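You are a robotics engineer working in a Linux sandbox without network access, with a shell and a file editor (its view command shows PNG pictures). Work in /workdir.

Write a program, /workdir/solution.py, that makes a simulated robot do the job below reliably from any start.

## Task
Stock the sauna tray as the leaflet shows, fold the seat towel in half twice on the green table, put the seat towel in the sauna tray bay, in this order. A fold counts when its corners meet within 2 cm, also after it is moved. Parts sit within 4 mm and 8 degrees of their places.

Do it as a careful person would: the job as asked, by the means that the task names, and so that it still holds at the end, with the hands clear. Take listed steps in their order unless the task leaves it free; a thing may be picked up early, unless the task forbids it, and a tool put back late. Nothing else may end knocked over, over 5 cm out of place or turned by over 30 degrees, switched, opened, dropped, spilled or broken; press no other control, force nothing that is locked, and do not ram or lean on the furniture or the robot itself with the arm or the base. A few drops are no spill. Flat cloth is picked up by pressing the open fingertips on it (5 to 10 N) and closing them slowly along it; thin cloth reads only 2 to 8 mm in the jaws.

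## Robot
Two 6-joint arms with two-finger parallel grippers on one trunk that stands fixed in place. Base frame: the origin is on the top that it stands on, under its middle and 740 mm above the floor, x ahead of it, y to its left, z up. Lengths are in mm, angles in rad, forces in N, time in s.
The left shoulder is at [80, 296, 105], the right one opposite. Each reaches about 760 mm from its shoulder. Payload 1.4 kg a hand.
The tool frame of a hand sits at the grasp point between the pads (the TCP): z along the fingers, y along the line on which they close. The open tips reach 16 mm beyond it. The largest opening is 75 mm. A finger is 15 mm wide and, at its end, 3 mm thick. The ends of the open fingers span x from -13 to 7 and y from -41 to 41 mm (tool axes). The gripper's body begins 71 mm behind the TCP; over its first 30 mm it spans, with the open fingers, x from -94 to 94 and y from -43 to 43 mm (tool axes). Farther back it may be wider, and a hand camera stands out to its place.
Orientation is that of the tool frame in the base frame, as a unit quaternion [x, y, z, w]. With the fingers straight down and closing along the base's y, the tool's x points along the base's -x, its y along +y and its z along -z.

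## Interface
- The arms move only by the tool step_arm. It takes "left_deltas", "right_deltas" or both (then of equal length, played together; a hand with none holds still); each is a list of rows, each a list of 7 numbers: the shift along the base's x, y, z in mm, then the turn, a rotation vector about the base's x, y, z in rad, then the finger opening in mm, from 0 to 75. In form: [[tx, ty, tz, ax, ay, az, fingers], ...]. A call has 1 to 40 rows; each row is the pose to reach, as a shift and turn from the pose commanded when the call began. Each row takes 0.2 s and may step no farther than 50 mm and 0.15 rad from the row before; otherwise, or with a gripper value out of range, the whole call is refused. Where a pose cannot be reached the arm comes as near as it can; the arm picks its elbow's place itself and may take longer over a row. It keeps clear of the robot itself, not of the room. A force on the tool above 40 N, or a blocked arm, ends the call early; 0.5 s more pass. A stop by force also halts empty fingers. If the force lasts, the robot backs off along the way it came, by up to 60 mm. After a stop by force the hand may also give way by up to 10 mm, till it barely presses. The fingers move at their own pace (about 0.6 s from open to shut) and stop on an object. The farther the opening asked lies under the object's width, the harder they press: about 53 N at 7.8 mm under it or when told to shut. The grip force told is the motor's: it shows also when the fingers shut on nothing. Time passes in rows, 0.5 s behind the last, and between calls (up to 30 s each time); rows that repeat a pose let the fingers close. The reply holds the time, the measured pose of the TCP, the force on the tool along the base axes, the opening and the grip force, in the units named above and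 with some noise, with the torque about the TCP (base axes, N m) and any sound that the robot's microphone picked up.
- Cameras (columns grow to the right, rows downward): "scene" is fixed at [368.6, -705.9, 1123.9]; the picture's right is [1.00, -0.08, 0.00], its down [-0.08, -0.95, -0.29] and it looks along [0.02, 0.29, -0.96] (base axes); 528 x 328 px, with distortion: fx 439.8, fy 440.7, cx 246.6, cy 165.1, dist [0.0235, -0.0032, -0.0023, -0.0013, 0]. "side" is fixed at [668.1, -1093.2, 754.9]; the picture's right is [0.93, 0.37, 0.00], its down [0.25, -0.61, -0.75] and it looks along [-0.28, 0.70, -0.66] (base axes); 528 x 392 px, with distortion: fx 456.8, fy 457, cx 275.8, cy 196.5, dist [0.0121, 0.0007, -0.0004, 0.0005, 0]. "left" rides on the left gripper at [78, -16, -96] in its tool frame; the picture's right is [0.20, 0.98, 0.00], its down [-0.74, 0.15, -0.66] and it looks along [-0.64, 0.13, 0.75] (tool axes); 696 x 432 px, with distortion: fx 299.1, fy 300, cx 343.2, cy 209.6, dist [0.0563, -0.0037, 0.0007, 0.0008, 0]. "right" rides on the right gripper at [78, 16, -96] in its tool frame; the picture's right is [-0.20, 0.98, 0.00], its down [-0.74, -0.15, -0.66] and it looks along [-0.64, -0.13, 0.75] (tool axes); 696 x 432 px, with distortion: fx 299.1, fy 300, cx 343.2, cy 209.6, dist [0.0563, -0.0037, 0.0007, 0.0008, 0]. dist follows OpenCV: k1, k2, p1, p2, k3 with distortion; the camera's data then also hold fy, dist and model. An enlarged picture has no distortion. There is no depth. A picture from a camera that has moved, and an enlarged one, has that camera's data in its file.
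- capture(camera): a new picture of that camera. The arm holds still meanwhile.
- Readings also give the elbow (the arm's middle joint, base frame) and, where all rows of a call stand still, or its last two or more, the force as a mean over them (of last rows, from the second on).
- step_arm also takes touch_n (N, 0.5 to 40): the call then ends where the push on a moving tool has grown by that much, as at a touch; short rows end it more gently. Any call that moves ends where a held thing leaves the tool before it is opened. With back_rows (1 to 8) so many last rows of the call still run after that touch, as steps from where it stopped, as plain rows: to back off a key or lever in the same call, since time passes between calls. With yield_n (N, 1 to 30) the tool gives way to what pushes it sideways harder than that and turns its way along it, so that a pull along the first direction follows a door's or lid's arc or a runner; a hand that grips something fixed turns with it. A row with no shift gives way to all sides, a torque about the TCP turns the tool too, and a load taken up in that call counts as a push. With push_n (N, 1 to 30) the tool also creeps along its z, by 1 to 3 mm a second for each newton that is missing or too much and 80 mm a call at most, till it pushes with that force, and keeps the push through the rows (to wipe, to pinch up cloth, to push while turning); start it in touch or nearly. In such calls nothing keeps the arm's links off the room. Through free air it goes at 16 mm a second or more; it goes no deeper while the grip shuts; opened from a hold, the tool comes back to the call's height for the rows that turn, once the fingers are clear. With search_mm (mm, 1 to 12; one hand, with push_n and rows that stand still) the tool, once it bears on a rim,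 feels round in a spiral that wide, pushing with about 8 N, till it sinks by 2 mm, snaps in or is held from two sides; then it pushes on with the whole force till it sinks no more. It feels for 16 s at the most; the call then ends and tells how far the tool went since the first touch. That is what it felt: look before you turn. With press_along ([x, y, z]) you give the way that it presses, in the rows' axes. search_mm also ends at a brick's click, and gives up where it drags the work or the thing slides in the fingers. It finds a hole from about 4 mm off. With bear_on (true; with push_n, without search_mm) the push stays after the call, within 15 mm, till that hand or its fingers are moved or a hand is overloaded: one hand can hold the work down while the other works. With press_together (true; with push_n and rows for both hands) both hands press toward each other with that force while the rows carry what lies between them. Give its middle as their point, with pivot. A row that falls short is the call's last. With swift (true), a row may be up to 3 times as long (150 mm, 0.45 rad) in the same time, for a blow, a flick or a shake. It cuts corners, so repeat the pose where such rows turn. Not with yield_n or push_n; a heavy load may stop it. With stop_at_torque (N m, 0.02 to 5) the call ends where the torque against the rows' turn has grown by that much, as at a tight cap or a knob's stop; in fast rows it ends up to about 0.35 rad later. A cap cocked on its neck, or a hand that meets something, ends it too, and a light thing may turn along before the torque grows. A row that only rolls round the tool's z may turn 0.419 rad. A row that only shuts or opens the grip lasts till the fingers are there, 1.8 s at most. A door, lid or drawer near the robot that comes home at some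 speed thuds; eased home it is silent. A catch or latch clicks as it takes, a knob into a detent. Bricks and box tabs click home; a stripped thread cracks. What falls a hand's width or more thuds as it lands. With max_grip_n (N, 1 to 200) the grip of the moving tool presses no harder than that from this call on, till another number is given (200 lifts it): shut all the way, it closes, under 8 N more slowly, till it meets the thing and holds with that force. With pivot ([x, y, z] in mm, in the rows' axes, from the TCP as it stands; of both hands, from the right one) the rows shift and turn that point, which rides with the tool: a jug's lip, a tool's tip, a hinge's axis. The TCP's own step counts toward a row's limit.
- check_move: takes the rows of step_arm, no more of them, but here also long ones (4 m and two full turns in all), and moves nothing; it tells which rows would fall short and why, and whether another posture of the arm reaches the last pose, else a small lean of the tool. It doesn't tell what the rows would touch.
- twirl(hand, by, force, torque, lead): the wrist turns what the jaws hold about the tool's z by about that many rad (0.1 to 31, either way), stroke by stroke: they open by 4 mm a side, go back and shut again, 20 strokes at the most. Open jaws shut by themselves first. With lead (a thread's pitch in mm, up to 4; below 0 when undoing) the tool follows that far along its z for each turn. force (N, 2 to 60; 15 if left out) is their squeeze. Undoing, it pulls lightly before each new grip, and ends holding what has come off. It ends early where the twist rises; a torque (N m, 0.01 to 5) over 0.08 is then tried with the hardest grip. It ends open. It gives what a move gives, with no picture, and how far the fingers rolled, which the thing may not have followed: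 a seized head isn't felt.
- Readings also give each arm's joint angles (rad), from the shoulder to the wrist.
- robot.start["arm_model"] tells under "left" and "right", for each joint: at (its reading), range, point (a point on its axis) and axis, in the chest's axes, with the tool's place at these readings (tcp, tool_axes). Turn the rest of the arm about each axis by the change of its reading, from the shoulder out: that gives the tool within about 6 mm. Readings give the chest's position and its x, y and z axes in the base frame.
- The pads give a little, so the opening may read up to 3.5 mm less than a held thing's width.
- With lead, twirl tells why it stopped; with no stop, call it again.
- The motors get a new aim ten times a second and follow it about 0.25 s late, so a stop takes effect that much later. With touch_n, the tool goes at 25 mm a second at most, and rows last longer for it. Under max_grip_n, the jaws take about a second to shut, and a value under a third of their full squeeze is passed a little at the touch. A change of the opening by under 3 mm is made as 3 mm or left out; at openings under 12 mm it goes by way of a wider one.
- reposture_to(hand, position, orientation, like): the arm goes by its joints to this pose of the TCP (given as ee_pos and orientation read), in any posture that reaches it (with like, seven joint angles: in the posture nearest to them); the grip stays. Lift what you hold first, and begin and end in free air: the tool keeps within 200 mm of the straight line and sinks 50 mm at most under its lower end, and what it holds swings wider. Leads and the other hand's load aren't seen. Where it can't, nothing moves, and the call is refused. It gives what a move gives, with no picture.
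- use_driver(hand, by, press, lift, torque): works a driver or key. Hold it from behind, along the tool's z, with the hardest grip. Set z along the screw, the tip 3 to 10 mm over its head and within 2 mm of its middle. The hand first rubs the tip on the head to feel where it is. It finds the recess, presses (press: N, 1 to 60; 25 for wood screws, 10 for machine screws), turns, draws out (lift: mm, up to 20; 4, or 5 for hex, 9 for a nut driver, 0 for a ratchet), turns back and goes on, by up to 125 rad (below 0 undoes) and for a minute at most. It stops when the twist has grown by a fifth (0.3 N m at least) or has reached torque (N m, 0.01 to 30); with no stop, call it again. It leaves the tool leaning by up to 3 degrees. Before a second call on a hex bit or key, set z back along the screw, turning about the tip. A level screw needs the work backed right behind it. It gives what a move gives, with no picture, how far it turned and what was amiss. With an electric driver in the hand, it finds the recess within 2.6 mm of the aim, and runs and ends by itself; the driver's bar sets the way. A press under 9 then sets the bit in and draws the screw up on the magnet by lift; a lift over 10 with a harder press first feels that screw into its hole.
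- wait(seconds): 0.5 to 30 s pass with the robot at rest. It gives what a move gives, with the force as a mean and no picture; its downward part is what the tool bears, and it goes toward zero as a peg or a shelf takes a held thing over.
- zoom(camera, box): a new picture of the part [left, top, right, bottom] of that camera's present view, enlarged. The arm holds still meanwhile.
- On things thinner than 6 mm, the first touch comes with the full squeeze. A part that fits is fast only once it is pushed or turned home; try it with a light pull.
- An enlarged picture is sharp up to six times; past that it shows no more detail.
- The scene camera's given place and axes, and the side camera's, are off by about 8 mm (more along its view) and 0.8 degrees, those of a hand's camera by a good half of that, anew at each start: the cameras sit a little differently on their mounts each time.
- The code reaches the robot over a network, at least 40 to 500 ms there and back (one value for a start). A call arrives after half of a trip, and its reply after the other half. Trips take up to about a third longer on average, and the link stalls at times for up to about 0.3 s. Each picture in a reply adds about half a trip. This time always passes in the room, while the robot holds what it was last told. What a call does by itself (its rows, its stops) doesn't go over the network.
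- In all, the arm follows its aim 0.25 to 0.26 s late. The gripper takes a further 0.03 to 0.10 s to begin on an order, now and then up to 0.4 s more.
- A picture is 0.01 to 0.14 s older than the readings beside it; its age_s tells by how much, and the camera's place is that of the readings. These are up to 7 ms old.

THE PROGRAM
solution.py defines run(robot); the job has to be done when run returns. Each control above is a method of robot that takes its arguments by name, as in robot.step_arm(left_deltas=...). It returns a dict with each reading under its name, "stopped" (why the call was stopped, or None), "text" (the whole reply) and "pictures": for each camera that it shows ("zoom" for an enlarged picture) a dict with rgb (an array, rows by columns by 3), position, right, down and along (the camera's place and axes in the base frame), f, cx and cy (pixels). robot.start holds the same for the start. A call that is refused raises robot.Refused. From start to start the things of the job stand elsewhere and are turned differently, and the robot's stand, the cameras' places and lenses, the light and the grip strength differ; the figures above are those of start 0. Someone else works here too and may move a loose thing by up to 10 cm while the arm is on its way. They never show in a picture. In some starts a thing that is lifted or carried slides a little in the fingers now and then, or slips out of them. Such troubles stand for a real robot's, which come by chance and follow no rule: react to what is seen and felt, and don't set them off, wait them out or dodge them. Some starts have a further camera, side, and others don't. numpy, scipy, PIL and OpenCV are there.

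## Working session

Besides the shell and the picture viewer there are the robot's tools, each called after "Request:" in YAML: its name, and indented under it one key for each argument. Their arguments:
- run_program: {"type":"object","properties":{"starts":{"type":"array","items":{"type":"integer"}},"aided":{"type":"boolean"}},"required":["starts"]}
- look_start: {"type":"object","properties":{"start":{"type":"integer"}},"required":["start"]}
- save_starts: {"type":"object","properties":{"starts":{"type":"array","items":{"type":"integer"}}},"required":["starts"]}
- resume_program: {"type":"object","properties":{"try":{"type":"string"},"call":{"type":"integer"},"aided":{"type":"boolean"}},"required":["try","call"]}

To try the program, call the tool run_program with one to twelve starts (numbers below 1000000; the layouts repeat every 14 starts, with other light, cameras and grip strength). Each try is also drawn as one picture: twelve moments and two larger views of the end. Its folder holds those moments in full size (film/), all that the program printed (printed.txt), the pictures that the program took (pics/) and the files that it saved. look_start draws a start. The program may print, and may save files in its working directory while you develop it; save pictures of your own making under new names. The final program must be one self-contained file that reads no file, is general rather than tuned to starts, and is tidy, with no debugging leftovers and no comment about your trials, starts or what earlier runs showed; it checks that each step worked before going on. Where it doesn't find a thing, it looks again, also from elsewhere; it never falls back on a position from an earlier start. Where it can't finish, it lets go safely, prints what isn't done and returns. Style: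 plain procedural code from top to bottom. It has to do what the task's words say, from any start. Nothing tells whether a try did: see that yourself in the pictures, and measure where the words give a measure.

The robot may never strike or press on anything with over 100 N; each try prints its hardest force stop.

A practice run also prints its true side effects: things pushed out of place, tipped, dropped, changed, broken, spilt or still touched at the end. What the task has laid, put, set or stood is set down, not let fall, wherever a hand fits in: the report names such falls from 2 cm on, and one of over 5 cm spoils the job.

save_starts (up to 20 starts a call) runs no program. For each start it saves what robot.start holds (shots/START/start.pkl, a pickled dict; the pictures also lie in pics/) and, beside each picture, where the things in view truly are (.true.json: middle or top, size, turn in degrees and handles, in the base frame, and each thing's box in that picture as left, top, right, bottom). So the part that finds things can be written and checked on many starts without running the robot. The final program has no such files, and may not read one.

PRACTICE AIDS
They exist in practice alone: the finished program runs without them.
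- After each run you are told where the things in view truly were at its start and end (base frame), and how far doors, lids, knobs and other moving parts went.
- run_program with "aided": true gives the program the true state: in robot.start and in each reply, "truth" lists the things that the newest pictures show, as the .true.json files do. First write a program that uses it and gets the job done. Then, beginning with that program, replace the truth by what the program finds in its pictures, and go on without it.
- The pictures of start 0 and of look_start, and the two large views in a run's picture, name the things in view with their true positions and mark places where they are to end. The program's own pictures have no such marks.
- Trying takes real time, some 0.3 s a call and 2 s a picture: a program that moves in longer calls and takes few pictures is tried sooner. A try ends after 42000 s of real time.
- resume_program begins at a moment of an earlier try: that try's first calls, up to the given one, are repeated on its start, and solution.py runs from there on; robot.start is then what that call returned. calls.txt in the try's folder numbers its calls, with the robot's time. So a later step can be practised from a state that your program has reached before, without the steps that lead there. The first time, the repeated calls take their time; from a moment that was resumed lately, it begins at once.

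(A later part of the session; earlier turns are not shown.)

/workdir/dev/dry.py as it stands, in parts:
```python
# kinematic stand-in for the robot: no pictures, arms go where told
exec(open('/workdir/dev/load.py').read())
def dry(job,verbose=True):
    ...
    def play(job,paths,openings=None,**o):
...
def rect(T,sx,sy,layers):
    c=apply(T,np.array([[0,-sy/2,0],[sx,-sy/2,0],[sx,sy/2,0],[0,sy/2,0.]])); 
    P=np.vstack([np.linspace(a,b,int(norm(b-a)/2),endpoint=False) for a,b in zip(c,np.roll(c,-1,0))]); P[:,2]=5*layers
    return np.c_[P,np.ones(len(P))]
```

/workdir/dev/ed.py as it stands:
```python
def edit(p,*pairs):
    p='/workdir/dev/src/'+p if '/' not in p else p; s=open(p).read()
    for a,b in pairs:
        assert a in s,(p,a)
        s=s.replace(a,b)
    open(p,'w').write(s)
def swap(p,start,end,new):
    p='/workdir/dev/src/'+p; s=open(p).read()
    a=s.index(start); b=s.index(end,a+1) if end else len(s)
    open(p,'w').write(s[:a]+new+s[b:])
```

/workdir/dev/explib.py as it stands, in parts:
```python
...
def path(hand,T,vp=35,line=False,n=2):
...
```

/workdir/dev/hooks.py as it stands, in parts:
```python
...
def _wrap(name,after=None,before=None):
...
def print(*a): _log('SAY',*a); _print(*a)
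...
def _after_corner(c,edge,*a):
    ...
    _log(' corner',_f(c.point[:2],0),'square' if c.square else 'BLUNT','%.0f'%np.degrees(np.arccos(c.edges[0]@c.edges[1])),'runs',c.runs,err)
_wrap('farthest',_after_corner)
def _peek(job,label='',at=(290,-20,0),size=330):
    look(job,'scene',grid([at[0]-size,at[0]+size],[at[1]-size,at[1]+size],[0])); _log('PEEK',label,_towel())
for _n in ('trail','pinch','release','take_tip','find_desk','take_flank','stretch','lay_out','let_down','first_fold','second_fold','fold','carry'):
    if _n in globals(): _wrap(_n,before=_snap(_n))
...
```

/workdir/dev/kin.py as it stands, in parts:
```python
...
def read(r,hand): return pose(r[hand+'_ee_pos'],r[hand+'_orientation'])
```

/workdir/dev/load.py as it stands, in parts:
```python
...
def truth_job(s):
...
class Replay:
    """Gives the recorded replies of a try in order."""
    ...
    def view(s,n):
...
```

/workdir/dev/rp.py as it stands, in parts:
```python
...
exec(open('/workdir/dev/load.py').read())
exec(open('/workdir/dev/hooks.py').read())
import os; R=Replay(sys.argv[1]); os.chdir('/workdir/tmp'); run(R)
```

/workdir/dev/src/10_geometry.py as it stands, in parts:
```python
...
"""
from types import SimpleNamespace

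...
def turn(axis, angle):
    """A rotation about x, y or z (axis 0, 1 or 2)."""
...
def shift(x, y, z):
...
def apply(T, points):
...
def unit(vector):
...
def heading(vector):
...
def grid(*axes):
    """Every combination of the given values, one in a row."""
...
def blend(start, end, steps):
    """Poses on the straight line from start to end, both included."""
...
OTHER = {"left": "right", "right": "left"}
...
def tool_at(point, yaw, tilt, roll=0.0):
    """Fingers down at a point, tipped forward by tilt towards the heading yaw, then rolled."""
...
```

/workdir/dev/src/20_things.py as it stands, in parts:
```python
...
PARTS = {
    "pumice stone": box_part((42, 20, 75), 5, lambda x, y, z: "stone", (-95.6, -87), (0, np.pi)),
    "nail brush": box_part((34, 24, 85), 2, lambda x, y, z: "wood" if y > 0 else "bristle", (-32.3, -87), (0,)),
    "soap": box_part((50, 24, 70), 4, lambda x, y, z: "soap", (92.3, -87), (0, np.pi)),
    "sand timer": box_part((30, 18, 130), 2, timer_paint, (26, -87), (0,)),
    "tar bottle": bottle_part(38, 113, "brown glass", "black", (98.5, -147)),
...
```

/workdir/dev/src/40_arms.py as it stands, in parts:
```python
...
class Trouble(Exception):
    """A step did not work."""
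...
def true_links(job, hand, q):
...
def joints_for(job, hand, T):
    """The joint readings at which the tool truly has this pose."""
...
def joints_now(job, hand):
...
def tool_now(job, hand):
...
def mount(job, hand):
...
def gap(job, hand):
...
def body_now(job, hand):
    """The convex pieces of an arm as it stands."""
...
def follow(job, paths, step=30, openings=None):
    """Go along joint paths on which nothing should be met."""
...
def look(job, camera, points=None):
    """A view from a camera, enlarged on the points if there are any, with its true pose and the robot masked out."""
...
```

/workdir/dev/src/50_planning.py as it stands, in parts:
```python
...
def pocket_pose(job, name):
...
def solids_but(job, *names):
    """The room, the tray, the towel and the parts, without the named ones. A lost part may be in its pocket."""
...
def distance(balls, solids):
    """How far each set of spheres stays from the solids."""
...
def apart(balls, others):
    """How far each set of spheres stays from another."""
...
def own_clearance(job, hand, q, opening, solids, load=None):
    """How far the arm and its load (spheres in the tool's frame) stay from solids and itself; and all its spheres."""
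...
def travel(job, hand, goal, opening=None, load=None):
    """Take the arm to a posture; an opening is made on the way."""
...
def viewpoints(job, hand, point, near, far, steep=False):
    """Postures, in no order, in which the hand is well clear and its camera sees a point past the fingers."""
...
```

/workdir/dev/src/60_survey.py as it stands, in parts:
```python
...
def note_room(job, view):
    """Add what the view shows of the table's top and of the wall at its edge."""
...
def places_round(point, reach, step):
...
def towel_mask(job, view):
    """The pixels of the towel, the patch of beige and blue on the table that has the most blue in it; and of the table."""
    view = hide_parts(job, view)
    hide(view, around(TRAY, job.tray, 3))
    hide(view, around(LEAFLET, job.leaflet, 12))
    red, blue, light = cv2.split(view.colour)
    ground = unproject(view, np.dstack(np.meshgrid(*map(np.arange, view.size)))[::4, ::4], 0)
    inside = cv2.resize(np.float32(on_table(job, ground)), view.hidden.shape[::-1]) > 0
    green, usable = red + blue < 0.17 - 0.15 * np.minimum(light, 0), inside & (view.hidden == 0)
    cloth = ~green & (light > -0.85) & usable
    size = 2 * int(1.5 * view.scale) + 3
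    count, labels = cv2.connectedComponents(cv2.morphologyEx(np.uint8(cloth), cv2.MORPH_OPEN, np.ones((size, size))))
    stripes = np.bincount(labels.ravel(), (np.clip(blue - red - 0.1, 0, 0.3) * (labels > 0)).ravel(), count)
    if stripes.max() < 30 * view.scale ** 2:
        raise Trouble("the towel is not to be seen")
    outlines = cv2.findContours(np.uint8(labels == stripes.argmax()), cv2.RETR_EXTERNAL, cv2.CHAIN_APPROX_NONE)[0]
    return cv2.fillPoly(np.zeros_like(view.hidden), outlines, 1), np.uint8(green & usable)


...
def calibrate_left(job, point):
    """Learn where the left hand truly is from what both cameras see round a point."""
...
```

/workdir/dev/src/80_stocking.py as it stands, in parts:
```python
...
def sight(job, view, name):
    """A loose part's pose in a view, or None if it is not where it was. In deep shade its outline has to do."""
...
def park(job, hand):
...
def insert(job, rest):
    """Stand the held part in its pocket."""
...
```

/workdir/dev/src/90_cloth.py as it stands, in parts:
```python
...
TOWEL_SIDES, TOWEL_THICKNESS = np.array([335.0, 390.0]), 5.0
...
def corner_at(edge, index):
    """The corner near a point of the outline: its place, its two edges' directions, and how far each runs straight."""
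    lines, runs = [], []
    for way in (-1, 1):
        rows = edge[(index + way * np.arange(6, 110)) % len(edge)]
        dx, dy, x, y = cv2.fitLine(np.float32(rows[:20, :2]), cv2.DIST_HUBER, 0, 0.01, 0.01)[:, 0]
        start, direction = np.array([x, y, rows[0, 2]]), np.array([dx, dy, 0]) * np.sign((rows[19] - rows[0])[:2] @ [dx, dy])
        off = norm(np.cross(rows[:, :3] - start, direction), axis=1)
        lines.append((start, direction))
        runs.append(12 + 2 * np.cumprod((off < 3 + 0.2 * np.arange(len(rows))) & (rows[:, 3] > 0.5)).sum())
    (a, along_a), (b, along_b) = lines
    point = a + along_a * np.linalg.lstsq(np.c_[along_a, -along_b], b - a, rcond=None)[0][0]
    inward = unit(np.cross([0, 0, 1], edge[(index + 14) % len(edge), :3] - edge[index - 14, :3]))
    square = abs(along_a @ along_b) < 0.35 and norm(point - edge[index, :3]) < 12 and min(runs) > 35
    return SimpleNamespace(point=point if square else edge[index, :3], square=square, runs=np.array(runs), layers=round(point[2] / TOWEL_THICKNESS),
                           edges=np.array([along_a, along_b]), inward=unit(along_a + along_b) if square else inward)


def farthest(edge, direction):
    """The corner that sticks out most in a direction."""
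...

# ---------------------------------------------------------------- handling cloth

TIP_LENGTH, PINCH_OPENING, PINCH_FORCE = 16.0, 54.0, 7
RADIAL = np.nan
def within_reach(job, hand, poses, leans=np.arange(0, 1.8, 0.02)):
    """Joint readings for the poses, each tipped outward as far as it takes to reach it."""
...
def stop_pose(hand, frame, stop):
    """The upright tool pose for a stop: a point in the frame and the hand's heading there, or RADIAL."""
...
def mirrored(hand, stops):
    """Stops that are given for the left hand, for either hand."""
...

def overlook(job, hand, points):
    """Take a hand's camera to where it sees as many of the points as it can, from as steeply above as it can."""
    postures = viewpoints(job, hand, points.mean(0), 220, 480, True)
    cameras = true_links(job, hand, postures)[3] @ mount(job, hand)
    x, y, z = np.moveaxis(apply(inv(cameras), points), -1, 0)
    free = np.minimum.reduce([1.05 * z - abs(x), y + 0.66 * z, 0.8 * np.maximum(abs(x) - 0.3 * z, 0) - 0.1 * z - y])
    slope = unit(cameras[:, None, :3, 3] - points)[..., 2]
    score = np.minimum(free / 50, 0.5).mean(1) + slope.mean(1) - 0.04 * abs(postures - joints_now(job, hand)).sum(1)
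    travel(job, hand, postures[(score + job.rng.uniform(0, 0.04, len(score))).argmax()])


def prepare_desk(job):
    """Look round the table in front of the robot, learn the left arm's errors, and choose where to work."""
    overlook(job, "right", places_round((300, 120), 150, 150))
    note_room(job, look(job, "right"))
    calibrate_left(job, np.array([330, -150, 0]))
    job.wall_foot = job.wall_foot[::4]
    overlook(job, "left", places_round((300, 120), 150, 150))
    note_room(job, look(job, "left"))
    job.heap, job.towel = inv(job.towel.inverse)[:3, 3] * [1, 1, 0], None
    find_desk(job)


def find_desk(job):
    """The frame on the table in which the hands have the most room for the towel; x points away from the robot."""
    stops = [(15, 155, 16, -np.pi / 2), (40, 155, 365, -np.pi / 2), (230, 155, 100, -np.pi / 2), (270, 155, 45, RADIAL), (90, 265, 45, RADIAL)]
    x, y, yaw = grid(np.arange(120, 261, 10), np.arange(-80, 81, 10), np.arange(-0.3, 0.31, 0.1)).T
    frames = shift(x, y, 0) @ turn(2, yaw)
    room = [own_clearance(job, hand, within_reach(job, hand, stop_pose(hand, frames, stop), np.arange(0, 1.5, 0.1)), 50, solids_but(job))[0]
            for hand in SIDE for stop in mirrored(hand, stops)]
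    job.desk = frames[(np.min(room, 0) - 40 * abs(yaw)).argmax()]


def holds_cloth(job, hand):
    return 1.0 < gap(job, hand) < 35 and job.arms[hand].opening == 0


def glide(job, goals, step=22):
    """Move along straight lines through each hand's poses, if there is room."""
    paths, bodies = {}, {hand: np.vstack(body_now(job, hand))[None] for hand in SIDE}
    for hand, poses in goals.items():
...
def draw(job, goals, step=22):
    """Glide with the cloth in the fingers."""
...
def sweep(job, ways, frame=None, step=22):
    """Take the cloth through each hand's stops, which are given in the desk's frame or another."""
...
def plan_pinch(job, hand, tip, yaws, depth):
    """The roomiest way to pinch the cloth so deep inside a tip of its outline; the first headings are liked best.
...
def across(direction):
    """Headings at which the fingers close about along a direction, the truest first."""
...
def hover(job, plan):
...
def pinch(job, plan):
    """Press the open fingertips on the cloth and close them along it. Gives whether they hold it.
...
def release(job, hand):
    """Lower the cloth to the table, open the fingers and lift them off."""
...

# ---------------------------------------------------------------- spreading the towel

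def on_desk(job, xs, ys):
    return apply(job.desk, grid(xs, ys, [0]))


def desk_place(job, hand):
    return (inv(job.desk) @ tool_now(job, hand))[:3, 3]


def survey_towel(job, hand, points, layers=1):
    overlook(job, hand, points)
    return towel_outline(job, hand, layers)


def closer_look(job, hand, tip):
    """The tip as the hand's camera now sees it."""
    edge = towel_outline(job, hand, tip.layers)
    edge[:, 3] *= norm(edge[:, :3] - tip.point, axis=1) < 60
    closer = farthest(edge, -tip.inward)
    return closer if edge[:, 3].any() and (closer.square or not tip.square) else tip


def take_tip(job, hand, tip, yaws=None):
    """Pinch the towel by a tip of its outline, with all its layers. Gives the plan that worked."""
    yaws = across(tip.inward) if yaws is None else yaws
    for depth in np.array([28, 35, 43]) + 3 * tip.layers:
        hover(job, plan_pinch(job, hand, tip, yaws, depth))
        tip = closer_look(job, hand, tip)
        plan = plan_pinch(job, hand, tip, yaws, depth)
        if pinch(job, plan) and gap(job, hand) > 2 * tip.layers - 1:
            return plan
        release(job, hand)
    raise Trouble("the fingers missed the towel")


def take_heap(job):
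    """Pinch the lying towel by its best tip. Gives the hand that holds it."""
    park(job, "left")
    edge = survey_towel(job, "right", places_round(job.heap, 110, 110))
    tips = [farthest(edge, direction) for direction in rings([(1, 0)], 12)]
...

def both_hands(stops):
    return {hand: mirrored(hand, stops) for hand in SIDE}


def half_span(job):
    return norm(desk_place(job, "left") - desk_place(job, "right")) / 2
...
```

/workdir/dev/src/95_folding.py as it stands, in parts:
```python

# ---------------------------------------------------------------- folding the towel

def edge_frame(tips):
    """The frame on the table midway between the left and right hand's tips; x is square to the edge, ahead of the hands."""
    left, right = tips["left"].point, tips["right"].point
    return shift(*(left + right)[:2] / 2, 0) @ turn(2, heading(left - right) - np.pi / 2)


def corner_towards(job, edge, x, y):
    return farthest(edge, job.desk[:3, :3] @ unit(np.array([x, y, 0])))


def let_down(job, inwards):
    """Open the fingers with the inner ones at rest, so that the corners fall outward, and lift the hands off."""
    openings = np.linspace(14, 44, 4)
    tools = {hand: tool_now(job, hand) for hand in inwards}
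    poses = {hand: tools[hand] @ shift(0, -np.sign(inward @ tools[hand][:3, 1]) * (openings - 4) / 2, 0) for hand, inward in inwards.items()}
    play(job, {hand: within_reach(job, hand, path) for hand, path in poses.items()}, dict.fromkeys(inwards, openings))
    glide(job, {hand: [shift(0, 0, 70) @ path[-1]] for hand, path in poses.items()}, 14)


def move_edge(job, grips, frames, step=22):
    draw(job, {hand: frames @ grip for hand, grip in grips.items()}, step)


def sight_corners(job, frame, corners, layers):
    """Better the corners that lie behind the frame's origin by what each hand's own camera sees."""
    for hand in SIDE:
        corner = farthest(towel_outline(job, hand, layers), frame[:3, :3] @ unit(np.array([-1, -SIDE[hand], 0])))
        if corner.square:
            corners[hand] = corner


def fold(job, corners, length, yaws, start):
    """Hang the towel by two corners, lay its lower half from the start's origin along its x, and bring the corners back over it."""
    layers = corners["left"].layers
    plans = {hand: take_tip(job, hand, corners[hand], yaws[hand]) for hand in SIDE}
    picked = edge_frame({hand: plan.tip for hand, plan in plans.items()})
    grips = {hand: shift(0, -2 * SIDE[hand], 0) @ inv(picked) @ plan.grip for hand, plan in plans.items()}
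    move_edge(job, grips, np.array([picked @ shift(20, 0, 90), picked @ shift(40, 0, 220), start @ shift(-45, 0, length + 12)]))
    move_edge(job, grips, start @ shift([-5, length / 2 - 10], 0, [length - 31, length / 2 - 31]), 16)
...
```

View /workdir/tmp/m.png

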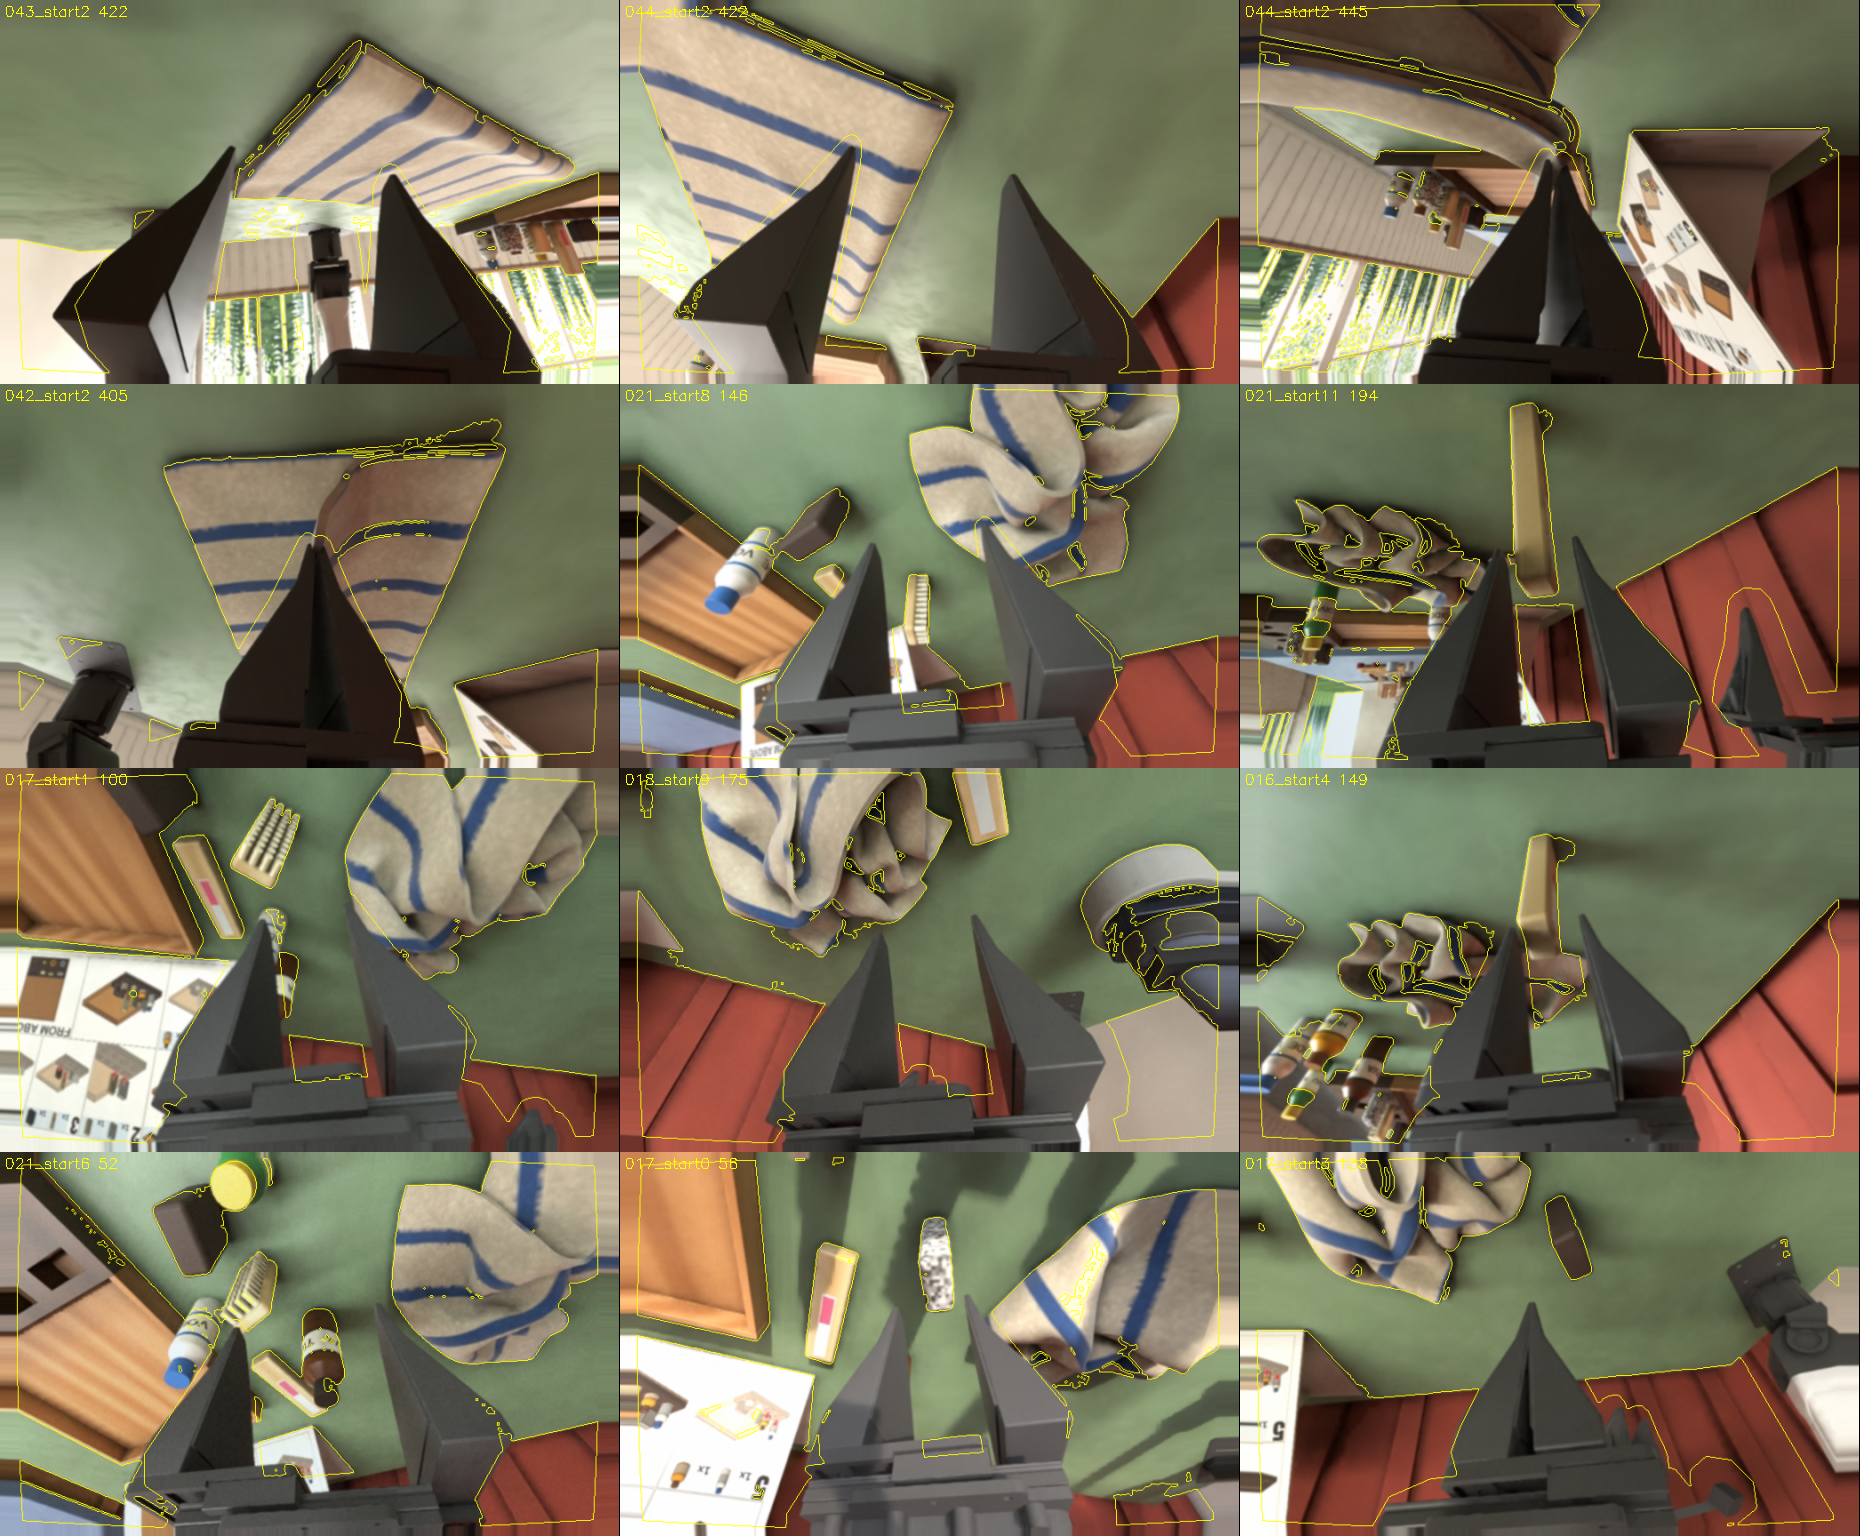

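```bash
cd /workdir
cat > /tmp/e.py <<'EOF'
import sys; sys.path.insert(0,'/workdir/dev')
from ed import *
edit('60_survey.py',('''    green, usable = red + blue < 0.17 - 0.15 * np.minimum(light, 0), inside & (view.hidden == 0)
    cloth = ~green & (light > -0.85) & usable
''','''    shade, usable = np.minimum(light, 0), inside & (view.hidden == 0)
    green = (red + blue < 0.26 - 0.08 * shade) & (red < 0.12 - 0.08 * shade) & (view.rgb[..., 0] < 240)
    cloth = ~green & (light > np.where(abs(blue - red - 0.12) < 0.14, -0.55, -0.95)) & usable
'''))
swap('90_cloth.py','def overlook(','def holds_cloth(','''def overlook(job, hand, points):
    """Take a hand's camera to where it sees as many of the points as it can, from as steeply above as it can."""
    near = np.clip(0.7 * norm(np.ptp(points, axis=0)), 220, 420)
    postures = viewpoints(job, hand, points.mean(0), near, near + 220, True)
    cameras = true_links(job, hand, postures)[3] @ mount(job, hand)
    x, y, z = np.moveaxis(apply(inv(cameras), points), -1, 0)
    free = np.minimum.reduce([1.05 * z - abs(x), y + 0.66 * z, 0.8 * np.maximum(abs(x) - 0.3 * z, 0) - 0.1 * z - y])
    seen, slope = np.minimum(free / 60, 0.3), unit(cameras[:, None, :3, 3] - points)[..., 2]
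    score = seen.mean(1) + seen.min(1) + slope.mean(1) - 0.04 * abs(postures - joints_now(job, hand)).sum(1)
    travel(job, hand, postures[(score + job.rng.uniform(0, 0.04, len(score))).argmax()])


def roomiest(job, xs, ys, yaws, stops):
    """Of these frames on the table, the one near the middle in which the hands have the most room at their stops."""
    places = grid(xs, ys, yaws)
    frames = shift(places[:, 0], places[:, 1], 0) @ turn(2, places[:, 2])
    room = [own_clearance(job, hand, within_reach(job, hand, stop_pose(hand, frames, stop), np.arange(0, 1.5, 0.1)), 30, solids_but(job))[0]
            for hand in SIDE for stop in stops[hand]]
    return frames[(np.minimum(np.min(room, 0), 25) - abs(places - places.mean(0)) @ [0.1, 0.1, 30]).argmax()]


def prepare_desk(job):
    """Look round the table in front of the robot, learn the left arm's errors, and choose where to work.

    The towel is spread on the desk, and folded on the bench; the x of both frames points away from the robot.
    """
    overlook(job, "right", places_round((300, 120), 150, 150))
    note_room(job, look(job, "right"))
    calibrate_left(job, np.array([330, -150, 0]))
    job.wall_foot = job.wall_foot[::4]
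    overlook(job, "left", places_round((300, 120), 150, 150))
    note_room(job, look(job, "left"))
    job.towel_places, job.towel = places_round(inv(job.towel.inverse)[:2, 3], 120, 120), None
    place_frames(job)


def place_frames(job):
    job.desk = roomiest(job, np.arange(130, 191, 15), np.arange(-160, -79, 20), [0.1, 0.2, 0.3],
                        both_hands([(40, 160, 410, -1.05), (170, 160, 290, -1.05), (280, 160, 32, -1.05), (40, 150, 16, -1.05)]))
    job.bench = roomiest(job, np.arange(100, 161, 10), np.arange(-110, -29, 10), np.arange(-0.53, -0.3, 0.05),
                         {"left": [(22, -23, 418, -0.63), (22, 22, 16, -0.63), (311, 171, 16, -0.7), (30, 180, 37, -2.44)],
                          "right": [(313, 207, 180, 0.77), (313, 22, 16, 0.77), (311, 24, 16, 0.4), (40, 15, 37, 2.74)]})


''')
s=open('/workdir/dev/src/90_cloth.py').read()
s=s[:s.index('# ---------------------------------------------------------------- spreading the towel')]
s=s.replace('''def overlook(''','''def both_hands(stops):
    return {hand: mirrored(hand, stops) for hand in SIDE}


def overlook(''')
s=s.replace('''# ---------------------------------------------------------------- handling cloth''','''def tips_of(edge):
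    """The corners of the outline, the most like a corner of the towel's own first."""
    back, ahead = unit(edge[:, :3] - np.roll(edge, 12, 0)[:, :3]), unit(np.roll(edge, -12, 0)[:, :3] - edge[:, :3])
    bend = np.arctan2(np.cross(back, ahead)[:, 2], (back * ahead).sum(1)) * (edge[:, 3] > 0.5)
    peaks = np.flatnonzero((bend > 0.7) & (bend == np.max([np.roll(bend, k) for k in range(-15, 16)], 0)))
    return sorted((corner_at(edge, index) for index in peaks), key=lambda tip: -tip.merit)


# ---------------------------------------------------------------- handling cloth''')
s=s.replace('''edges=np.array([along_a, along_b]), inward=unit(along_a + along_b) if square else inward)''','''edges=np.array([along_a, along_b]), inward=unit(along_a + along_b) if square else inward,
                           merit=square - 2 * abs(along_a @ along_b) + min(*runs, 80) / 80)''')
s+='''def survey_towel(job, hand, layers=1):
    """The outline of the towel, which is looked for where it was last seen or laid, and again if some of it is out of sight."""
    park(job, OTHER[hand])
    for _ in range(3):
        overlook(job, hand, job.towel_places)
        edge = towel_outline(job, hand, layers)
        job.towel_places = edge[::20, :3] + np.where(edge[::20, 3:] > 0.5, 15, 60) * unit(edge[::20, :3] - edge[:, :3].mean(0))
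        if edge[:, 3].mean() > 0.9:
            break
    return edge


def closer_look(job, hand, tip):
    """The tip as the hand's camera now sees it."""
    edge = towel_outline(job, hand, tip.layers)
    edge[:, 3] *= norm(edge[:, :3] - tip.point, axis=1) < 60
    closer = farthest(edge, -tip.inward)
    return closer if edge[:, 3].any() and (closer.square or not tip.square) else tip


def take_tip(job, hand, tip, yaws):
    """Pinch the towel by a tip of its outline, with all its layers. Gives the plan that worked."""
    for depth in np.array([28, 35, 43]) + 3 * tip.layers:
        hover(job, plan_pinch(job, hand, tip, yaws, depth))
        tip = closer_look(job, hand, tip)
        plan = plan_pinch(job, hand, tip, yaws, depth)
        if pinch(job, plan) and gap(job, hand) > 2 * tip.layers - 1:
            return plan
        release(job, hand)
    raise Trouble("the fingers missed the towel")
'''
open('/workdir/dev/src/90_cloth.py','w').write(s)
open('/workdir/dev/src/92_spreading.py','w').write('''

# ---------------------------------------------------------------- spreading the towel

def desk_place(job, hand):
    return (inv(job.desk) @ tool_now(job, hand))[:3, 3]


def half_span(job):
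    return norm(desk_place(job, "left") - desk_place(job, "right")) / 2


def edge_frame(tips):
    """The frame on the table midway between the left and right hand's tips; x is square to the edge, ahead of the hands."""
    left, right = tips["left"].point, tips["right"].point
    return shift(*(left + right)[:2] / 2, 0) @ turn(2, heading(left - right) - np.pi / 2)


def corners_of(edge, frame, x):
    """For each hand, the outline's corner on its side, at the frame's near end (x = -1) or far end (x = 1)."""
    return {hand: farthest(edge, frame[:3, :3] @ [x, -SIDE[hand], 0]) for hand in SIDE}


def span(tips):
    return norm(tips["left"].point - tips["right"].point)


def choose_tips(job, edge):
    """A tip for each hand, most likely the two ends of a short edge; or one for one hand if no two can be taken."""
    options = {hand: [] for hand in SIDE}
    for tip in tips_of(edge)[:6]:
        for hand in SIDE:
            with suppress(Trouble):
                options[hand].append((tip, tip.merit + 0.05 * plan_pinch(job, hand, tip, across(tip.inward), 31).score + job.rng.uniform(0, 0.4)))
    choices = [({hand: tip}, merit - 5) for hand in SIDE for tip, merit in options[hand]]
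    for left, left_merit in options["left"]:
        for right, right_merit in options["right"]:
            tips = {"left": left, "right": right}
            askew = np.arccos(edge_frame(tips)[:3, 0] @ job.desk[:3, 0])
            if span(tips) > 170 and askew < 1.7:
                choices.append((tips, left_merit + right_merit - 0.4 * askew - 3 * (span(tips) > TOWEL_SIDES[0] + 20)))
    if not choices:
        raise Trouble("the towel lies out of reach")
    return max(choices, key=lambda choice: choice[1])[0]


def stretch(job):
    """Lift the towel with both hands and part them till the cloth holds them back. Gives half their distance."""
    sweep(job, both_hands([(60, min(half_span(job), 125), 410, -1.05)]), step=30)
    lags = []
    while half_span(job) < 250 and (len(lags) < 2 or lags[-1] < 7):
        wanted = half_span(job) + 14
        sweep(job, both_hands([(60, wanted, 410, -1.05)]), step=8)
        lags.append(wanted - half_span(job))
    sweep(job, both_hands([(40, half_span(job) - sum(lags[-2:]) - 6, 410, -1.05)]))
    return half_span(job)


def lay_out(job, tips):
    """Let the towel hang from its tips, and draw it away from the robot so that its lower part trails on the table."""
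    for hand, tip in tips.items():
        take_tip(job, hand, tip, across(tip.inward))
    sweep(job, {hand: [(*desk_place(job, hand)[:2], 70, RADIAL)] for hand in tips})
    job.towel_places = apply(job.desk, grid([20, 290], [-180, 180], [0]))
    half = stretch(job) if len(tips) == 2 else 0
    stops = [(x, half, z, -1.05) for x, z in [(40, 410), (40, 345), (170, 290), (250, 200), (280, 100), (290, 32)]]
    sweep(job, {hand: mirrored(hand, stops) for hand in tips})
    for hand in tips:
        release(job, hand)


def spread(job):
    """Lay the towel out till a short edge lies straight, with both its corners flat, towards the robot. Gives the corners."""
    for _ in range(7):
        edge = survey_towel(job, "right")
        corners = corners_of(edge, job.desk, -1)
        if (all(corner.square and corner.runs.min() > 50 for corner in corners.values())
                and abs(span(corners) - TOWEL_SIDES[0]) < 18 and edge_frame(corners)[:3, 0] @ job.desk[:3, 0] > 0.9):
            return corners
        lay_out(job, choose_tips(job, edge))
    raise Trouble("the towel would not lie flat")
''')
open('/workdir/dev/src/95_folding.py','w').write('''

# ---------------------------------------------------------------- folding the towel

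MIRROR_X, MIRROR_Y = np.diag([-1.0, 1, 1, 1]), np.diag([1.0, -1, 1, 1])
PACKET = TOWEL_SIDES / 2


def take_edge(job, corners, yaws):
    """Pinch a corner with each hand, at headings near those given in the edge's frame. Gives that frame and the grips in it."""
    ahead = heading(edge_frame(corners)[:3, 0])
    plans = {hand: take_tip(job, hand, corners[hand], ahead + yaws[hand] + np.array([0, 0.15, -0.15])) for hand in SIDE}
    frame = edge_frame({hand: plan.tip for hand, plan in plans.items()})
    return frame, {hand: shift(0, -2 * SIDE[hand], 0) @ inv(frame) @ plan.grip for hand, plan in plans.items()}


def move_edge(job, grips, frames, step=22):
    draw(job, {hand: frames @ grip for hand, grip in grips.items()}, step)


def sight_corners(job, frame, corners, layers):
    """Better the corners at the frame's near end by what each hand's own camera sees."""
    for hand in SIDE:
        corner = corners_of(towel_outline(job, hand, layers), frame, -1)[hand]
        if corner.square:
            corners[hand] = corner


def let_down(job, inwards):
    """Open the fingers with the inner ones at rest, so that the corners fall outward, and lift the hands off."""
    openings = np.linspace(14, 44, 4)
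    tools = {hand: tool_now(job, hand) for hand in inwards}
    poses = {hand: tools[hand] @ shift(0, -np.sign(inward @ tools[hand][:3, 1]) * (openings - 4) / 2, 0) for hand, inward in inwards.items()}
    play(job, {hand: within_reach(job, hand, path) for hand, path in poses.items()}, dict.fromkeys(inwards, openings))
    glide(job, {hand: [shift(0, 0, 70) @ path[-1]] for hand, path in poses.items()}, 14)


def close_fold(job, grips, lower):
    """Set the corners in the fingers on the lower ones, and let go."""
    frame, rest = edge_frame(lower), 2 * lower["left"].layers * TOWEL_THICKNESS + 1
    move_edge(job, grips, frame @ shift([30, 0], 0, [rest + 30, rest + 13]), 10)
    move_edge(job, grips, frame @ shift([0], 0, [rest]), 5)
    let_down(job, {hand: frame[:3, :3] @ [1, SIDE[hand], 0] for hand in SIDE})


def first_fold(job, corners):
    """Hang the towel by its short edge, lay its lower half across the bench, and bring the edge back over it."""
    picked, grips = take_edge(job, corners, {"left": -2.2, "right": -0.8})
    start, length, lower = job.bench @ shift(PACKET[0], 0, 0) @ turn(2, np.pi / 2), TOWEL_SIDES[1], {}
    move_edge(job, grips, picked @ shift([20, 40, 30], 0, [90, 220, length + 12]))
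    job.towel_places = apply(job.bench, grid([-15, 350], [-15, 210], [0]))
    move_edge(job, grips, blend(picked @ shift(30, 0, length + 12), start @ shift(-45, 0, length + 12), 3)[1:], 16)
    move_edge(job, grips, start @ shift([-5, length / 2 - 10], 0, [length - 31, length / 2 - 31]), 16)
    sight_corners(job, start, lower, 1)
    move_edge(job, grips, start @ shift([60], 0, [80]), 16)
    sight_corners(job, start, lower, 1)
    if len(lower) < 2 or abs(span(lower) - TOWEL_SIDES[0]) > 22:
        raise Trouble("the towel's lower corners do not lie flat")
    close_fold(job, grips, lower)


def turning(hand, grip, share, tilt):
    """The grip turned a share of the way to facing the other hand, and tipped, both about the fingertips."""
    tips = grip @ shift(0, 0, TIP_LENGTH)
    yaw = share * (SIDE[hand] * np.pi / 2 - heading(-grip[:3, 0]))
    return shift(*tips[:3, 3]) @ turn(2, yaw) @ shift(*-tips[:3, 3]) @ tips @ turn(1, -tilt) @ shift(0, 0, -TIP_LENGTH)


def second_fold(job, near, far):
    """Turn the far half of the strip over onto the near half; the hands turn with the corners, to their own mirror image."""
    picked, grips = take_edge(job, far, {"left": -0.7, "right": 0.4})
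    rising = {hand: shift([-40, -95, -143], 0, [34, 89, 110]) @ turning(hand, grip, np.array([0.1, 0.6, 1]), np.array([0.2, 0.55, 0.6]))
              for hand, grip in grips.items()}
    draw(job, {hand: [*picked @ poses, edge_frame(near) @ MIRROR_X @ poses[1] @ MIRROR_Y] for hand, poses in rising.items()}, 16)
    grips = {hand: MIRROR_X @ turning(hand, grip, 0, 0.2) @ MIRROR_Y for hand, grip in grips.items()}
    move_edge(job, grips, edge_frame(near) @ shift([60], 0, [75]), 16)
    sight_corners(job, edge_frame(near), near, 2)
    job.towel_places = apply(edge_frame(near), grid([-15, 190], [-115, 115], [0]))
    close_fold(job, grips, near)


def inspect_fold(job, layers, size):
    """The near and far corners of the folded towel, if its outline is a rectangle of about this size."""
    edge = survey_towel(job, "right", layers)
    near, far = corners_of(edge, job.bench, -1), corners_of(edge, job.bench, 1)
    sides = np.array([[norm(far[hand].point - near[hand].point) for hand in SIDE], [span(near), span(far)]])
    return near, far, sides
''')
edit('10_geometry.py',('from types import','from contextlib import suppress\nfrom types import'))
edit('/workdir/dev/hooks.py',("('trail','pinch','release','take_tip','find_desk','take_flank','stretch','lay_out','let_down','first_fold','second_fold','fold','carry')","('pinch','release','take_tip','place_frames','spread','stretch','lay_out','let_down','first_fold','second_fold','inspect_fold','carry')"),
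("_wrap('farthest',_after_corner)","_wrap('farthest',_after_corner); _wrap('tips_of',lambda r,e:[_after_corner(c,e) for c in r[:6]])"))
EOF
python3 /tmp/e.py; cat > dev/t36.py <<'EOF'
exec(open('/workdir/dev/dry.py').read())
import copy
base=Replay('035_start2').job(370)
def glide(job, goals, step=22):
    paths, bodies = {}, {hand: np.vstack(body_now(job, hand))[None, ::2] for hand in SIDE}; out=[]
    for hand, poses in goals.items():
        corners = [tool_now(job, hand), *poses]
        paths[hand] = within_reach(job, hand, np.vstack([blend(a, b, 8) for a, b in zip(corners, corners[1:])]))
        room, body = own_clearance(job, hand, paths[hand], 10, solids_but(job, "towel")); bodies[hand]=body[:,::2]
        T=true_links(job,hand,np.nan_to_num(paths[hand]))[3][8::9]
        out.append(hand[0]+str(room.reshape(-1,9).min(1).round().astype(int))+' lean'+str(np.degrees(np.arccos(-T[:,2,2])).astype(int))+str(T[-1,:3,3].round())+'h%.0f'%np.degrees(heading(-T[-1,:3,0])))
    print('  ',*out,'pair',apart(bodies['left'],bodies['right']).reshape(-1,9).min(1).round().astype(int))
    follow(job,paths,step)
def towel_outline(job,hand,layers=1):
    held=all(holds_cloth(job,h) for h in SIDE)
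    if layers==4: return rect(job.bench@shift(0,97,0),170,195,4)
    if layers==2: return rect(job.bench@shift(0,97,0),170 if held else 335,195,2)
    return rect(job.bench@shift(167,0,0)@turn(2,np.pi/2),190,335,1) if held else rect(job.desk@shift(30,0,0),230,335,1)
V=len(sys.argv)>1
job=copy.copy(base); job.arms=copy.deepcopy(base.arms); dry(job,V); job.towel=None
t=time.time(); place_frames(job); print(time.time()-t,job.leaflet[:2,3],[(T[:2,3],heading(T[:3,0])) for T in (job.desk,job.bench)])
job.towel_places=places_round((250,-100),120,120)
job.dry_gap=2.3
c=spread(job); first_fold(job,c); print('second'); job.dry_gap=4.3
n,f,s=inspect_fold(job,2,0); print(s)
second_fold(job,n,f)
EOF
python3 dev/t36.py
```

```text
0.15713191032409668 [ 687.64 -341.22] [(array([ 160., -120.]), np.float64(0.2)), (array([130., -70.]), np.float64(-0.43000000000000005))]
   l[40 35 32] lean[ 8 15 52][209.  42. 418.]h-124 r[57 32 33] lean[ 8 21 59][ 268. -250.  418.]h-48 pair [127 132 150]
   l[32 32  8] lean[54 57 60][ 137. -100.  418.]h-43 r[33 35 38] lean[56 56 57][ 408. -224.  418.]h26 pair [208 190 139]
   l[ 8 33] lean[48  8][232. 109. 180.]h-61 r[38 34] lean[49 34][503. -15. 180.]h17 pair [139 111]
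   l[34] lean[8][180.  -5.  96.]h-61 r[34] lean[8][ 451. -129.   96.]h20 pair [61]
   l[50 27] lean[8 8][155. -59.  40.]h-61 r[30 30] lean[8 8][ 426. -183.   40.]h20 pair [49 34]
   l[18] lean[8][155. -59.  27.]h-61 r[38] lean[8][ 426. -183.   27.]h20 pair [34]
   l[4] lean[8][138. -69.  94.]h-61 r[44] lean[8][ 432. -202.   94.]h20 pair [31]
second
[[335. 335.]
 [195. 195.]]
   l[ 40  -8 -18 -54] lean[47 66 72 66][318.  49.  99.]h-149 r[55 91 88 84] lean[16 33 36 33][ 245. -109.  102.]h99 pair [102 126 139 139]
   l[-152] lean[46][288.  58.  90.]h-170 r[84] lean[16][215. -90.  90.]h135 pair [121]
   l[-152 -140] lean[47 47][234.  83.  49.]h-168 r[68 34] lean[16 16][161. -65.  49.]h135 pair [120 120]
   l[-131] lean[47][234.  83.  36.]h-168 r[28] lean[16][161. -65.  36.]h135 pair [120]
   l[-157] lean[46][226. 101. 102.]h-170 r[24] lean[16][146. -78. 102.]h135 pair [148]
```

```bash
cd /workdir && cat > dev/t42.py <<'EOF'
exec(open('/workdir/dev/load.py').read())
job=truth_job(12); job.towel=None; job.poses={n:pocket_pose(job,n) for n in PARTS}
S=[job.fixtures[k] for k in job.fixtures]+[truth_job(8).fixtures['leaflet']]; LE=np.arange(0,1.5,.05)
def room(L,R,op,fixed=()):
    out=[];b={};lean=[]
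    for h,P in (('left',L),('right',R)):
        q=within_reach(job,h,P,LE)
        for i in fixed: q[i]=joints_for(job,h,P[i])
        r,w=own_clearance(job,h,q,op,S); out.append(r); b[h]=w[...,::2,:]
        lean.append(np.arccos(np.clip((true_links(job,h,np.nan_to_num(q))[3][:,:3,2]*P[:,:3,2]).sum(1),-1,1)))
    return np.array(out+[apart(b['left'],b['right'])-12]),np.array(lean)
def g1(sy,yaw,sway=.14):
    T=tool_at([22,sy*145,0],yaw,0); side=np.sign(T[:3,1]@[1,-sy,0]); return T@turn(0,-side*sway)@shift(0,0,-16)
def fold1(B,hl,hr):
    F=B@shift(167,0,0)@turn(2,np.pi/2)
    fr=F@shift([-45,-5,90,185,60,0,-12],0,[402,359,260,164,80,11,80])
    return room(fr@g1(1,hl),fr@g1(-1,hr),30)
def fold2(B,hl,hr,mode,tp,tr):
    far,near=B@shift(335,97,0),B@shift(0,97,0); P={}
    for h,yaw,sy in (('left',hl,1),('right',hr,-1)):
        T=tool_at([-24,sy*73,0],yaw,0); side=np.sign(T[:3,1]@[-1,-sy,0]); g=T@turn(0,-side*.21)@shift(0,0,-16)
        ta,tb=(tp,tr) if mode==0 else (tr,tp)
        A=shift([0,0,-40,-95,-143],0,[8,70,34,89,110])@turning(h,g,np.array([0,0,.1,.6,1]),np.array([ta,ta,max(ta,.2),.55,.6]))
        C=shift([-95,-40,0,0],0,[89,34,70,8])@turning(h,g,np.array([.6,.1,0,0]),np.array([.55,max(tb,.2),tb,tb]))
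        P[h]=np.vstack([far@A,near@MIRROR_X@C@MIRROR_Y])
    return room(P['left'],P['right'],45,(0,) if mode==0 else (8,))
def f(x,mode,tp,show=False):
    B=shift(x[0],x[1],0)@turn(2,x[2]); r1,l1=fold1(B,x[3],x[4]); r2,l2=fold2(B,x[5],x[6],mode,tp,x[7])
    if show: print(x,'\n',r1.round(),'\n',r2.round(),'\n lean1',l1[:,-2],'lean2',l2[:,0],l2[:,-1])
    r=np.r_[r1.ravel(),r2.ravel()]; return -(np.log(np.exp(-np.clip(r,-200,60)/4).sum())*4)-5*l2[:,[0,-1]].sum()-5*l1[:,-2].sum()
lo=np.array([90,-130,-.7,-2.6,-1.5,-1.0,.2,0]);hi=np.array([190,30,.1,-1.6,-.5,-.3,.9,.4])
if __name__=='__main__':
  rng=np.random.default_rng(0)
  for mode,tp in ((0,0),(0,.25),(1,0)):
    m=(lo+hi)/2; sd=(hi-lo)/4
    for it in range(14):
        X=np.clip(m+sd*rng.normal(size=(70,8)),lo,hi); v=np.array([f(x,mode,tp) for x in X]); E=X[np.argsort(-v)[:12]]; m=E.mean(0); sd=.75*E.std(0)+.3*sd
    print('mode',mode,tp,f(m,mode,tp,True))
EOF
time python3 dev/t42.py
```

```text
[104.41 -46.52  -0.16  -2.6   -1.08  -0.64   0.24   0.34] 
 [[ 19.  31.  33.  38.  50.  11.  19.]
 [ 85.  65.  88.  45.  68.  23.  40.]
 [130. 136. 135. 117.  58.  27.  23.]] 
 [[ 13.  19.  36.  41.  57.  74.  91.  70.  63.]
 [ 17.  30.  92. 129. 131. 121.  56.  43.  20.]
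 [ 27.  33.  40.  79.  81.  76.  57.  60.  60.]] 
 lean1 [0. 0.] lean2 [0. 0.] [0. 0.]
mode 0 0 7.268541025773127
[106.29 -34.21  -0.28  -2.56  -1.3   -0.77   0.21   0.4 ] 
 [[ 18.  29.  41.  37.  60.  23.  33.]
 [ 56.  46.  79.  52.  44.  18.  31.]
 [120. 127. 124. 103.  75.  48.  40.]] 
 [[ 23.  25.  44.  39.  47.  61.  74.  75.  67.]
 [ 55.  72.  95. 118. 116. 119.  57.  44.  23.]
 [ 47.  48.  41.  79.  81.  74.  63.  64.  64.]] 
 lean1 [0. 0.] lean2 [0. 0.] [0. 0.]
mode 0 0.25 13.591168632881592
[126.32 -87.69  -0.45  -2.44  -1.49  -0.67   0.21   0.38] 
 [[ 22.  37.  59.  36.  73.  32.  43.]
 [ 53.  53.  36.  32.  23.  38.  79.]
 [107. 117. 118.  94.  51.  21.  23.]] 
 [[ 20.  32.  41.  61.  63.  83.  51.  94.  77.]
 [ 63.  88. 103.  78.  82.  83.  78.  40.  20.]
 [ 68.  72.  62.  79.  85.  75.  44.  29.  29.]] 
 lean1 [0. 0.] lean2 [0.14 0.  ] [0. 0.]
mode 1 0 13.16532462820426
real	0m28.957s
user	0m28.044s
sys	0m0.145s
```

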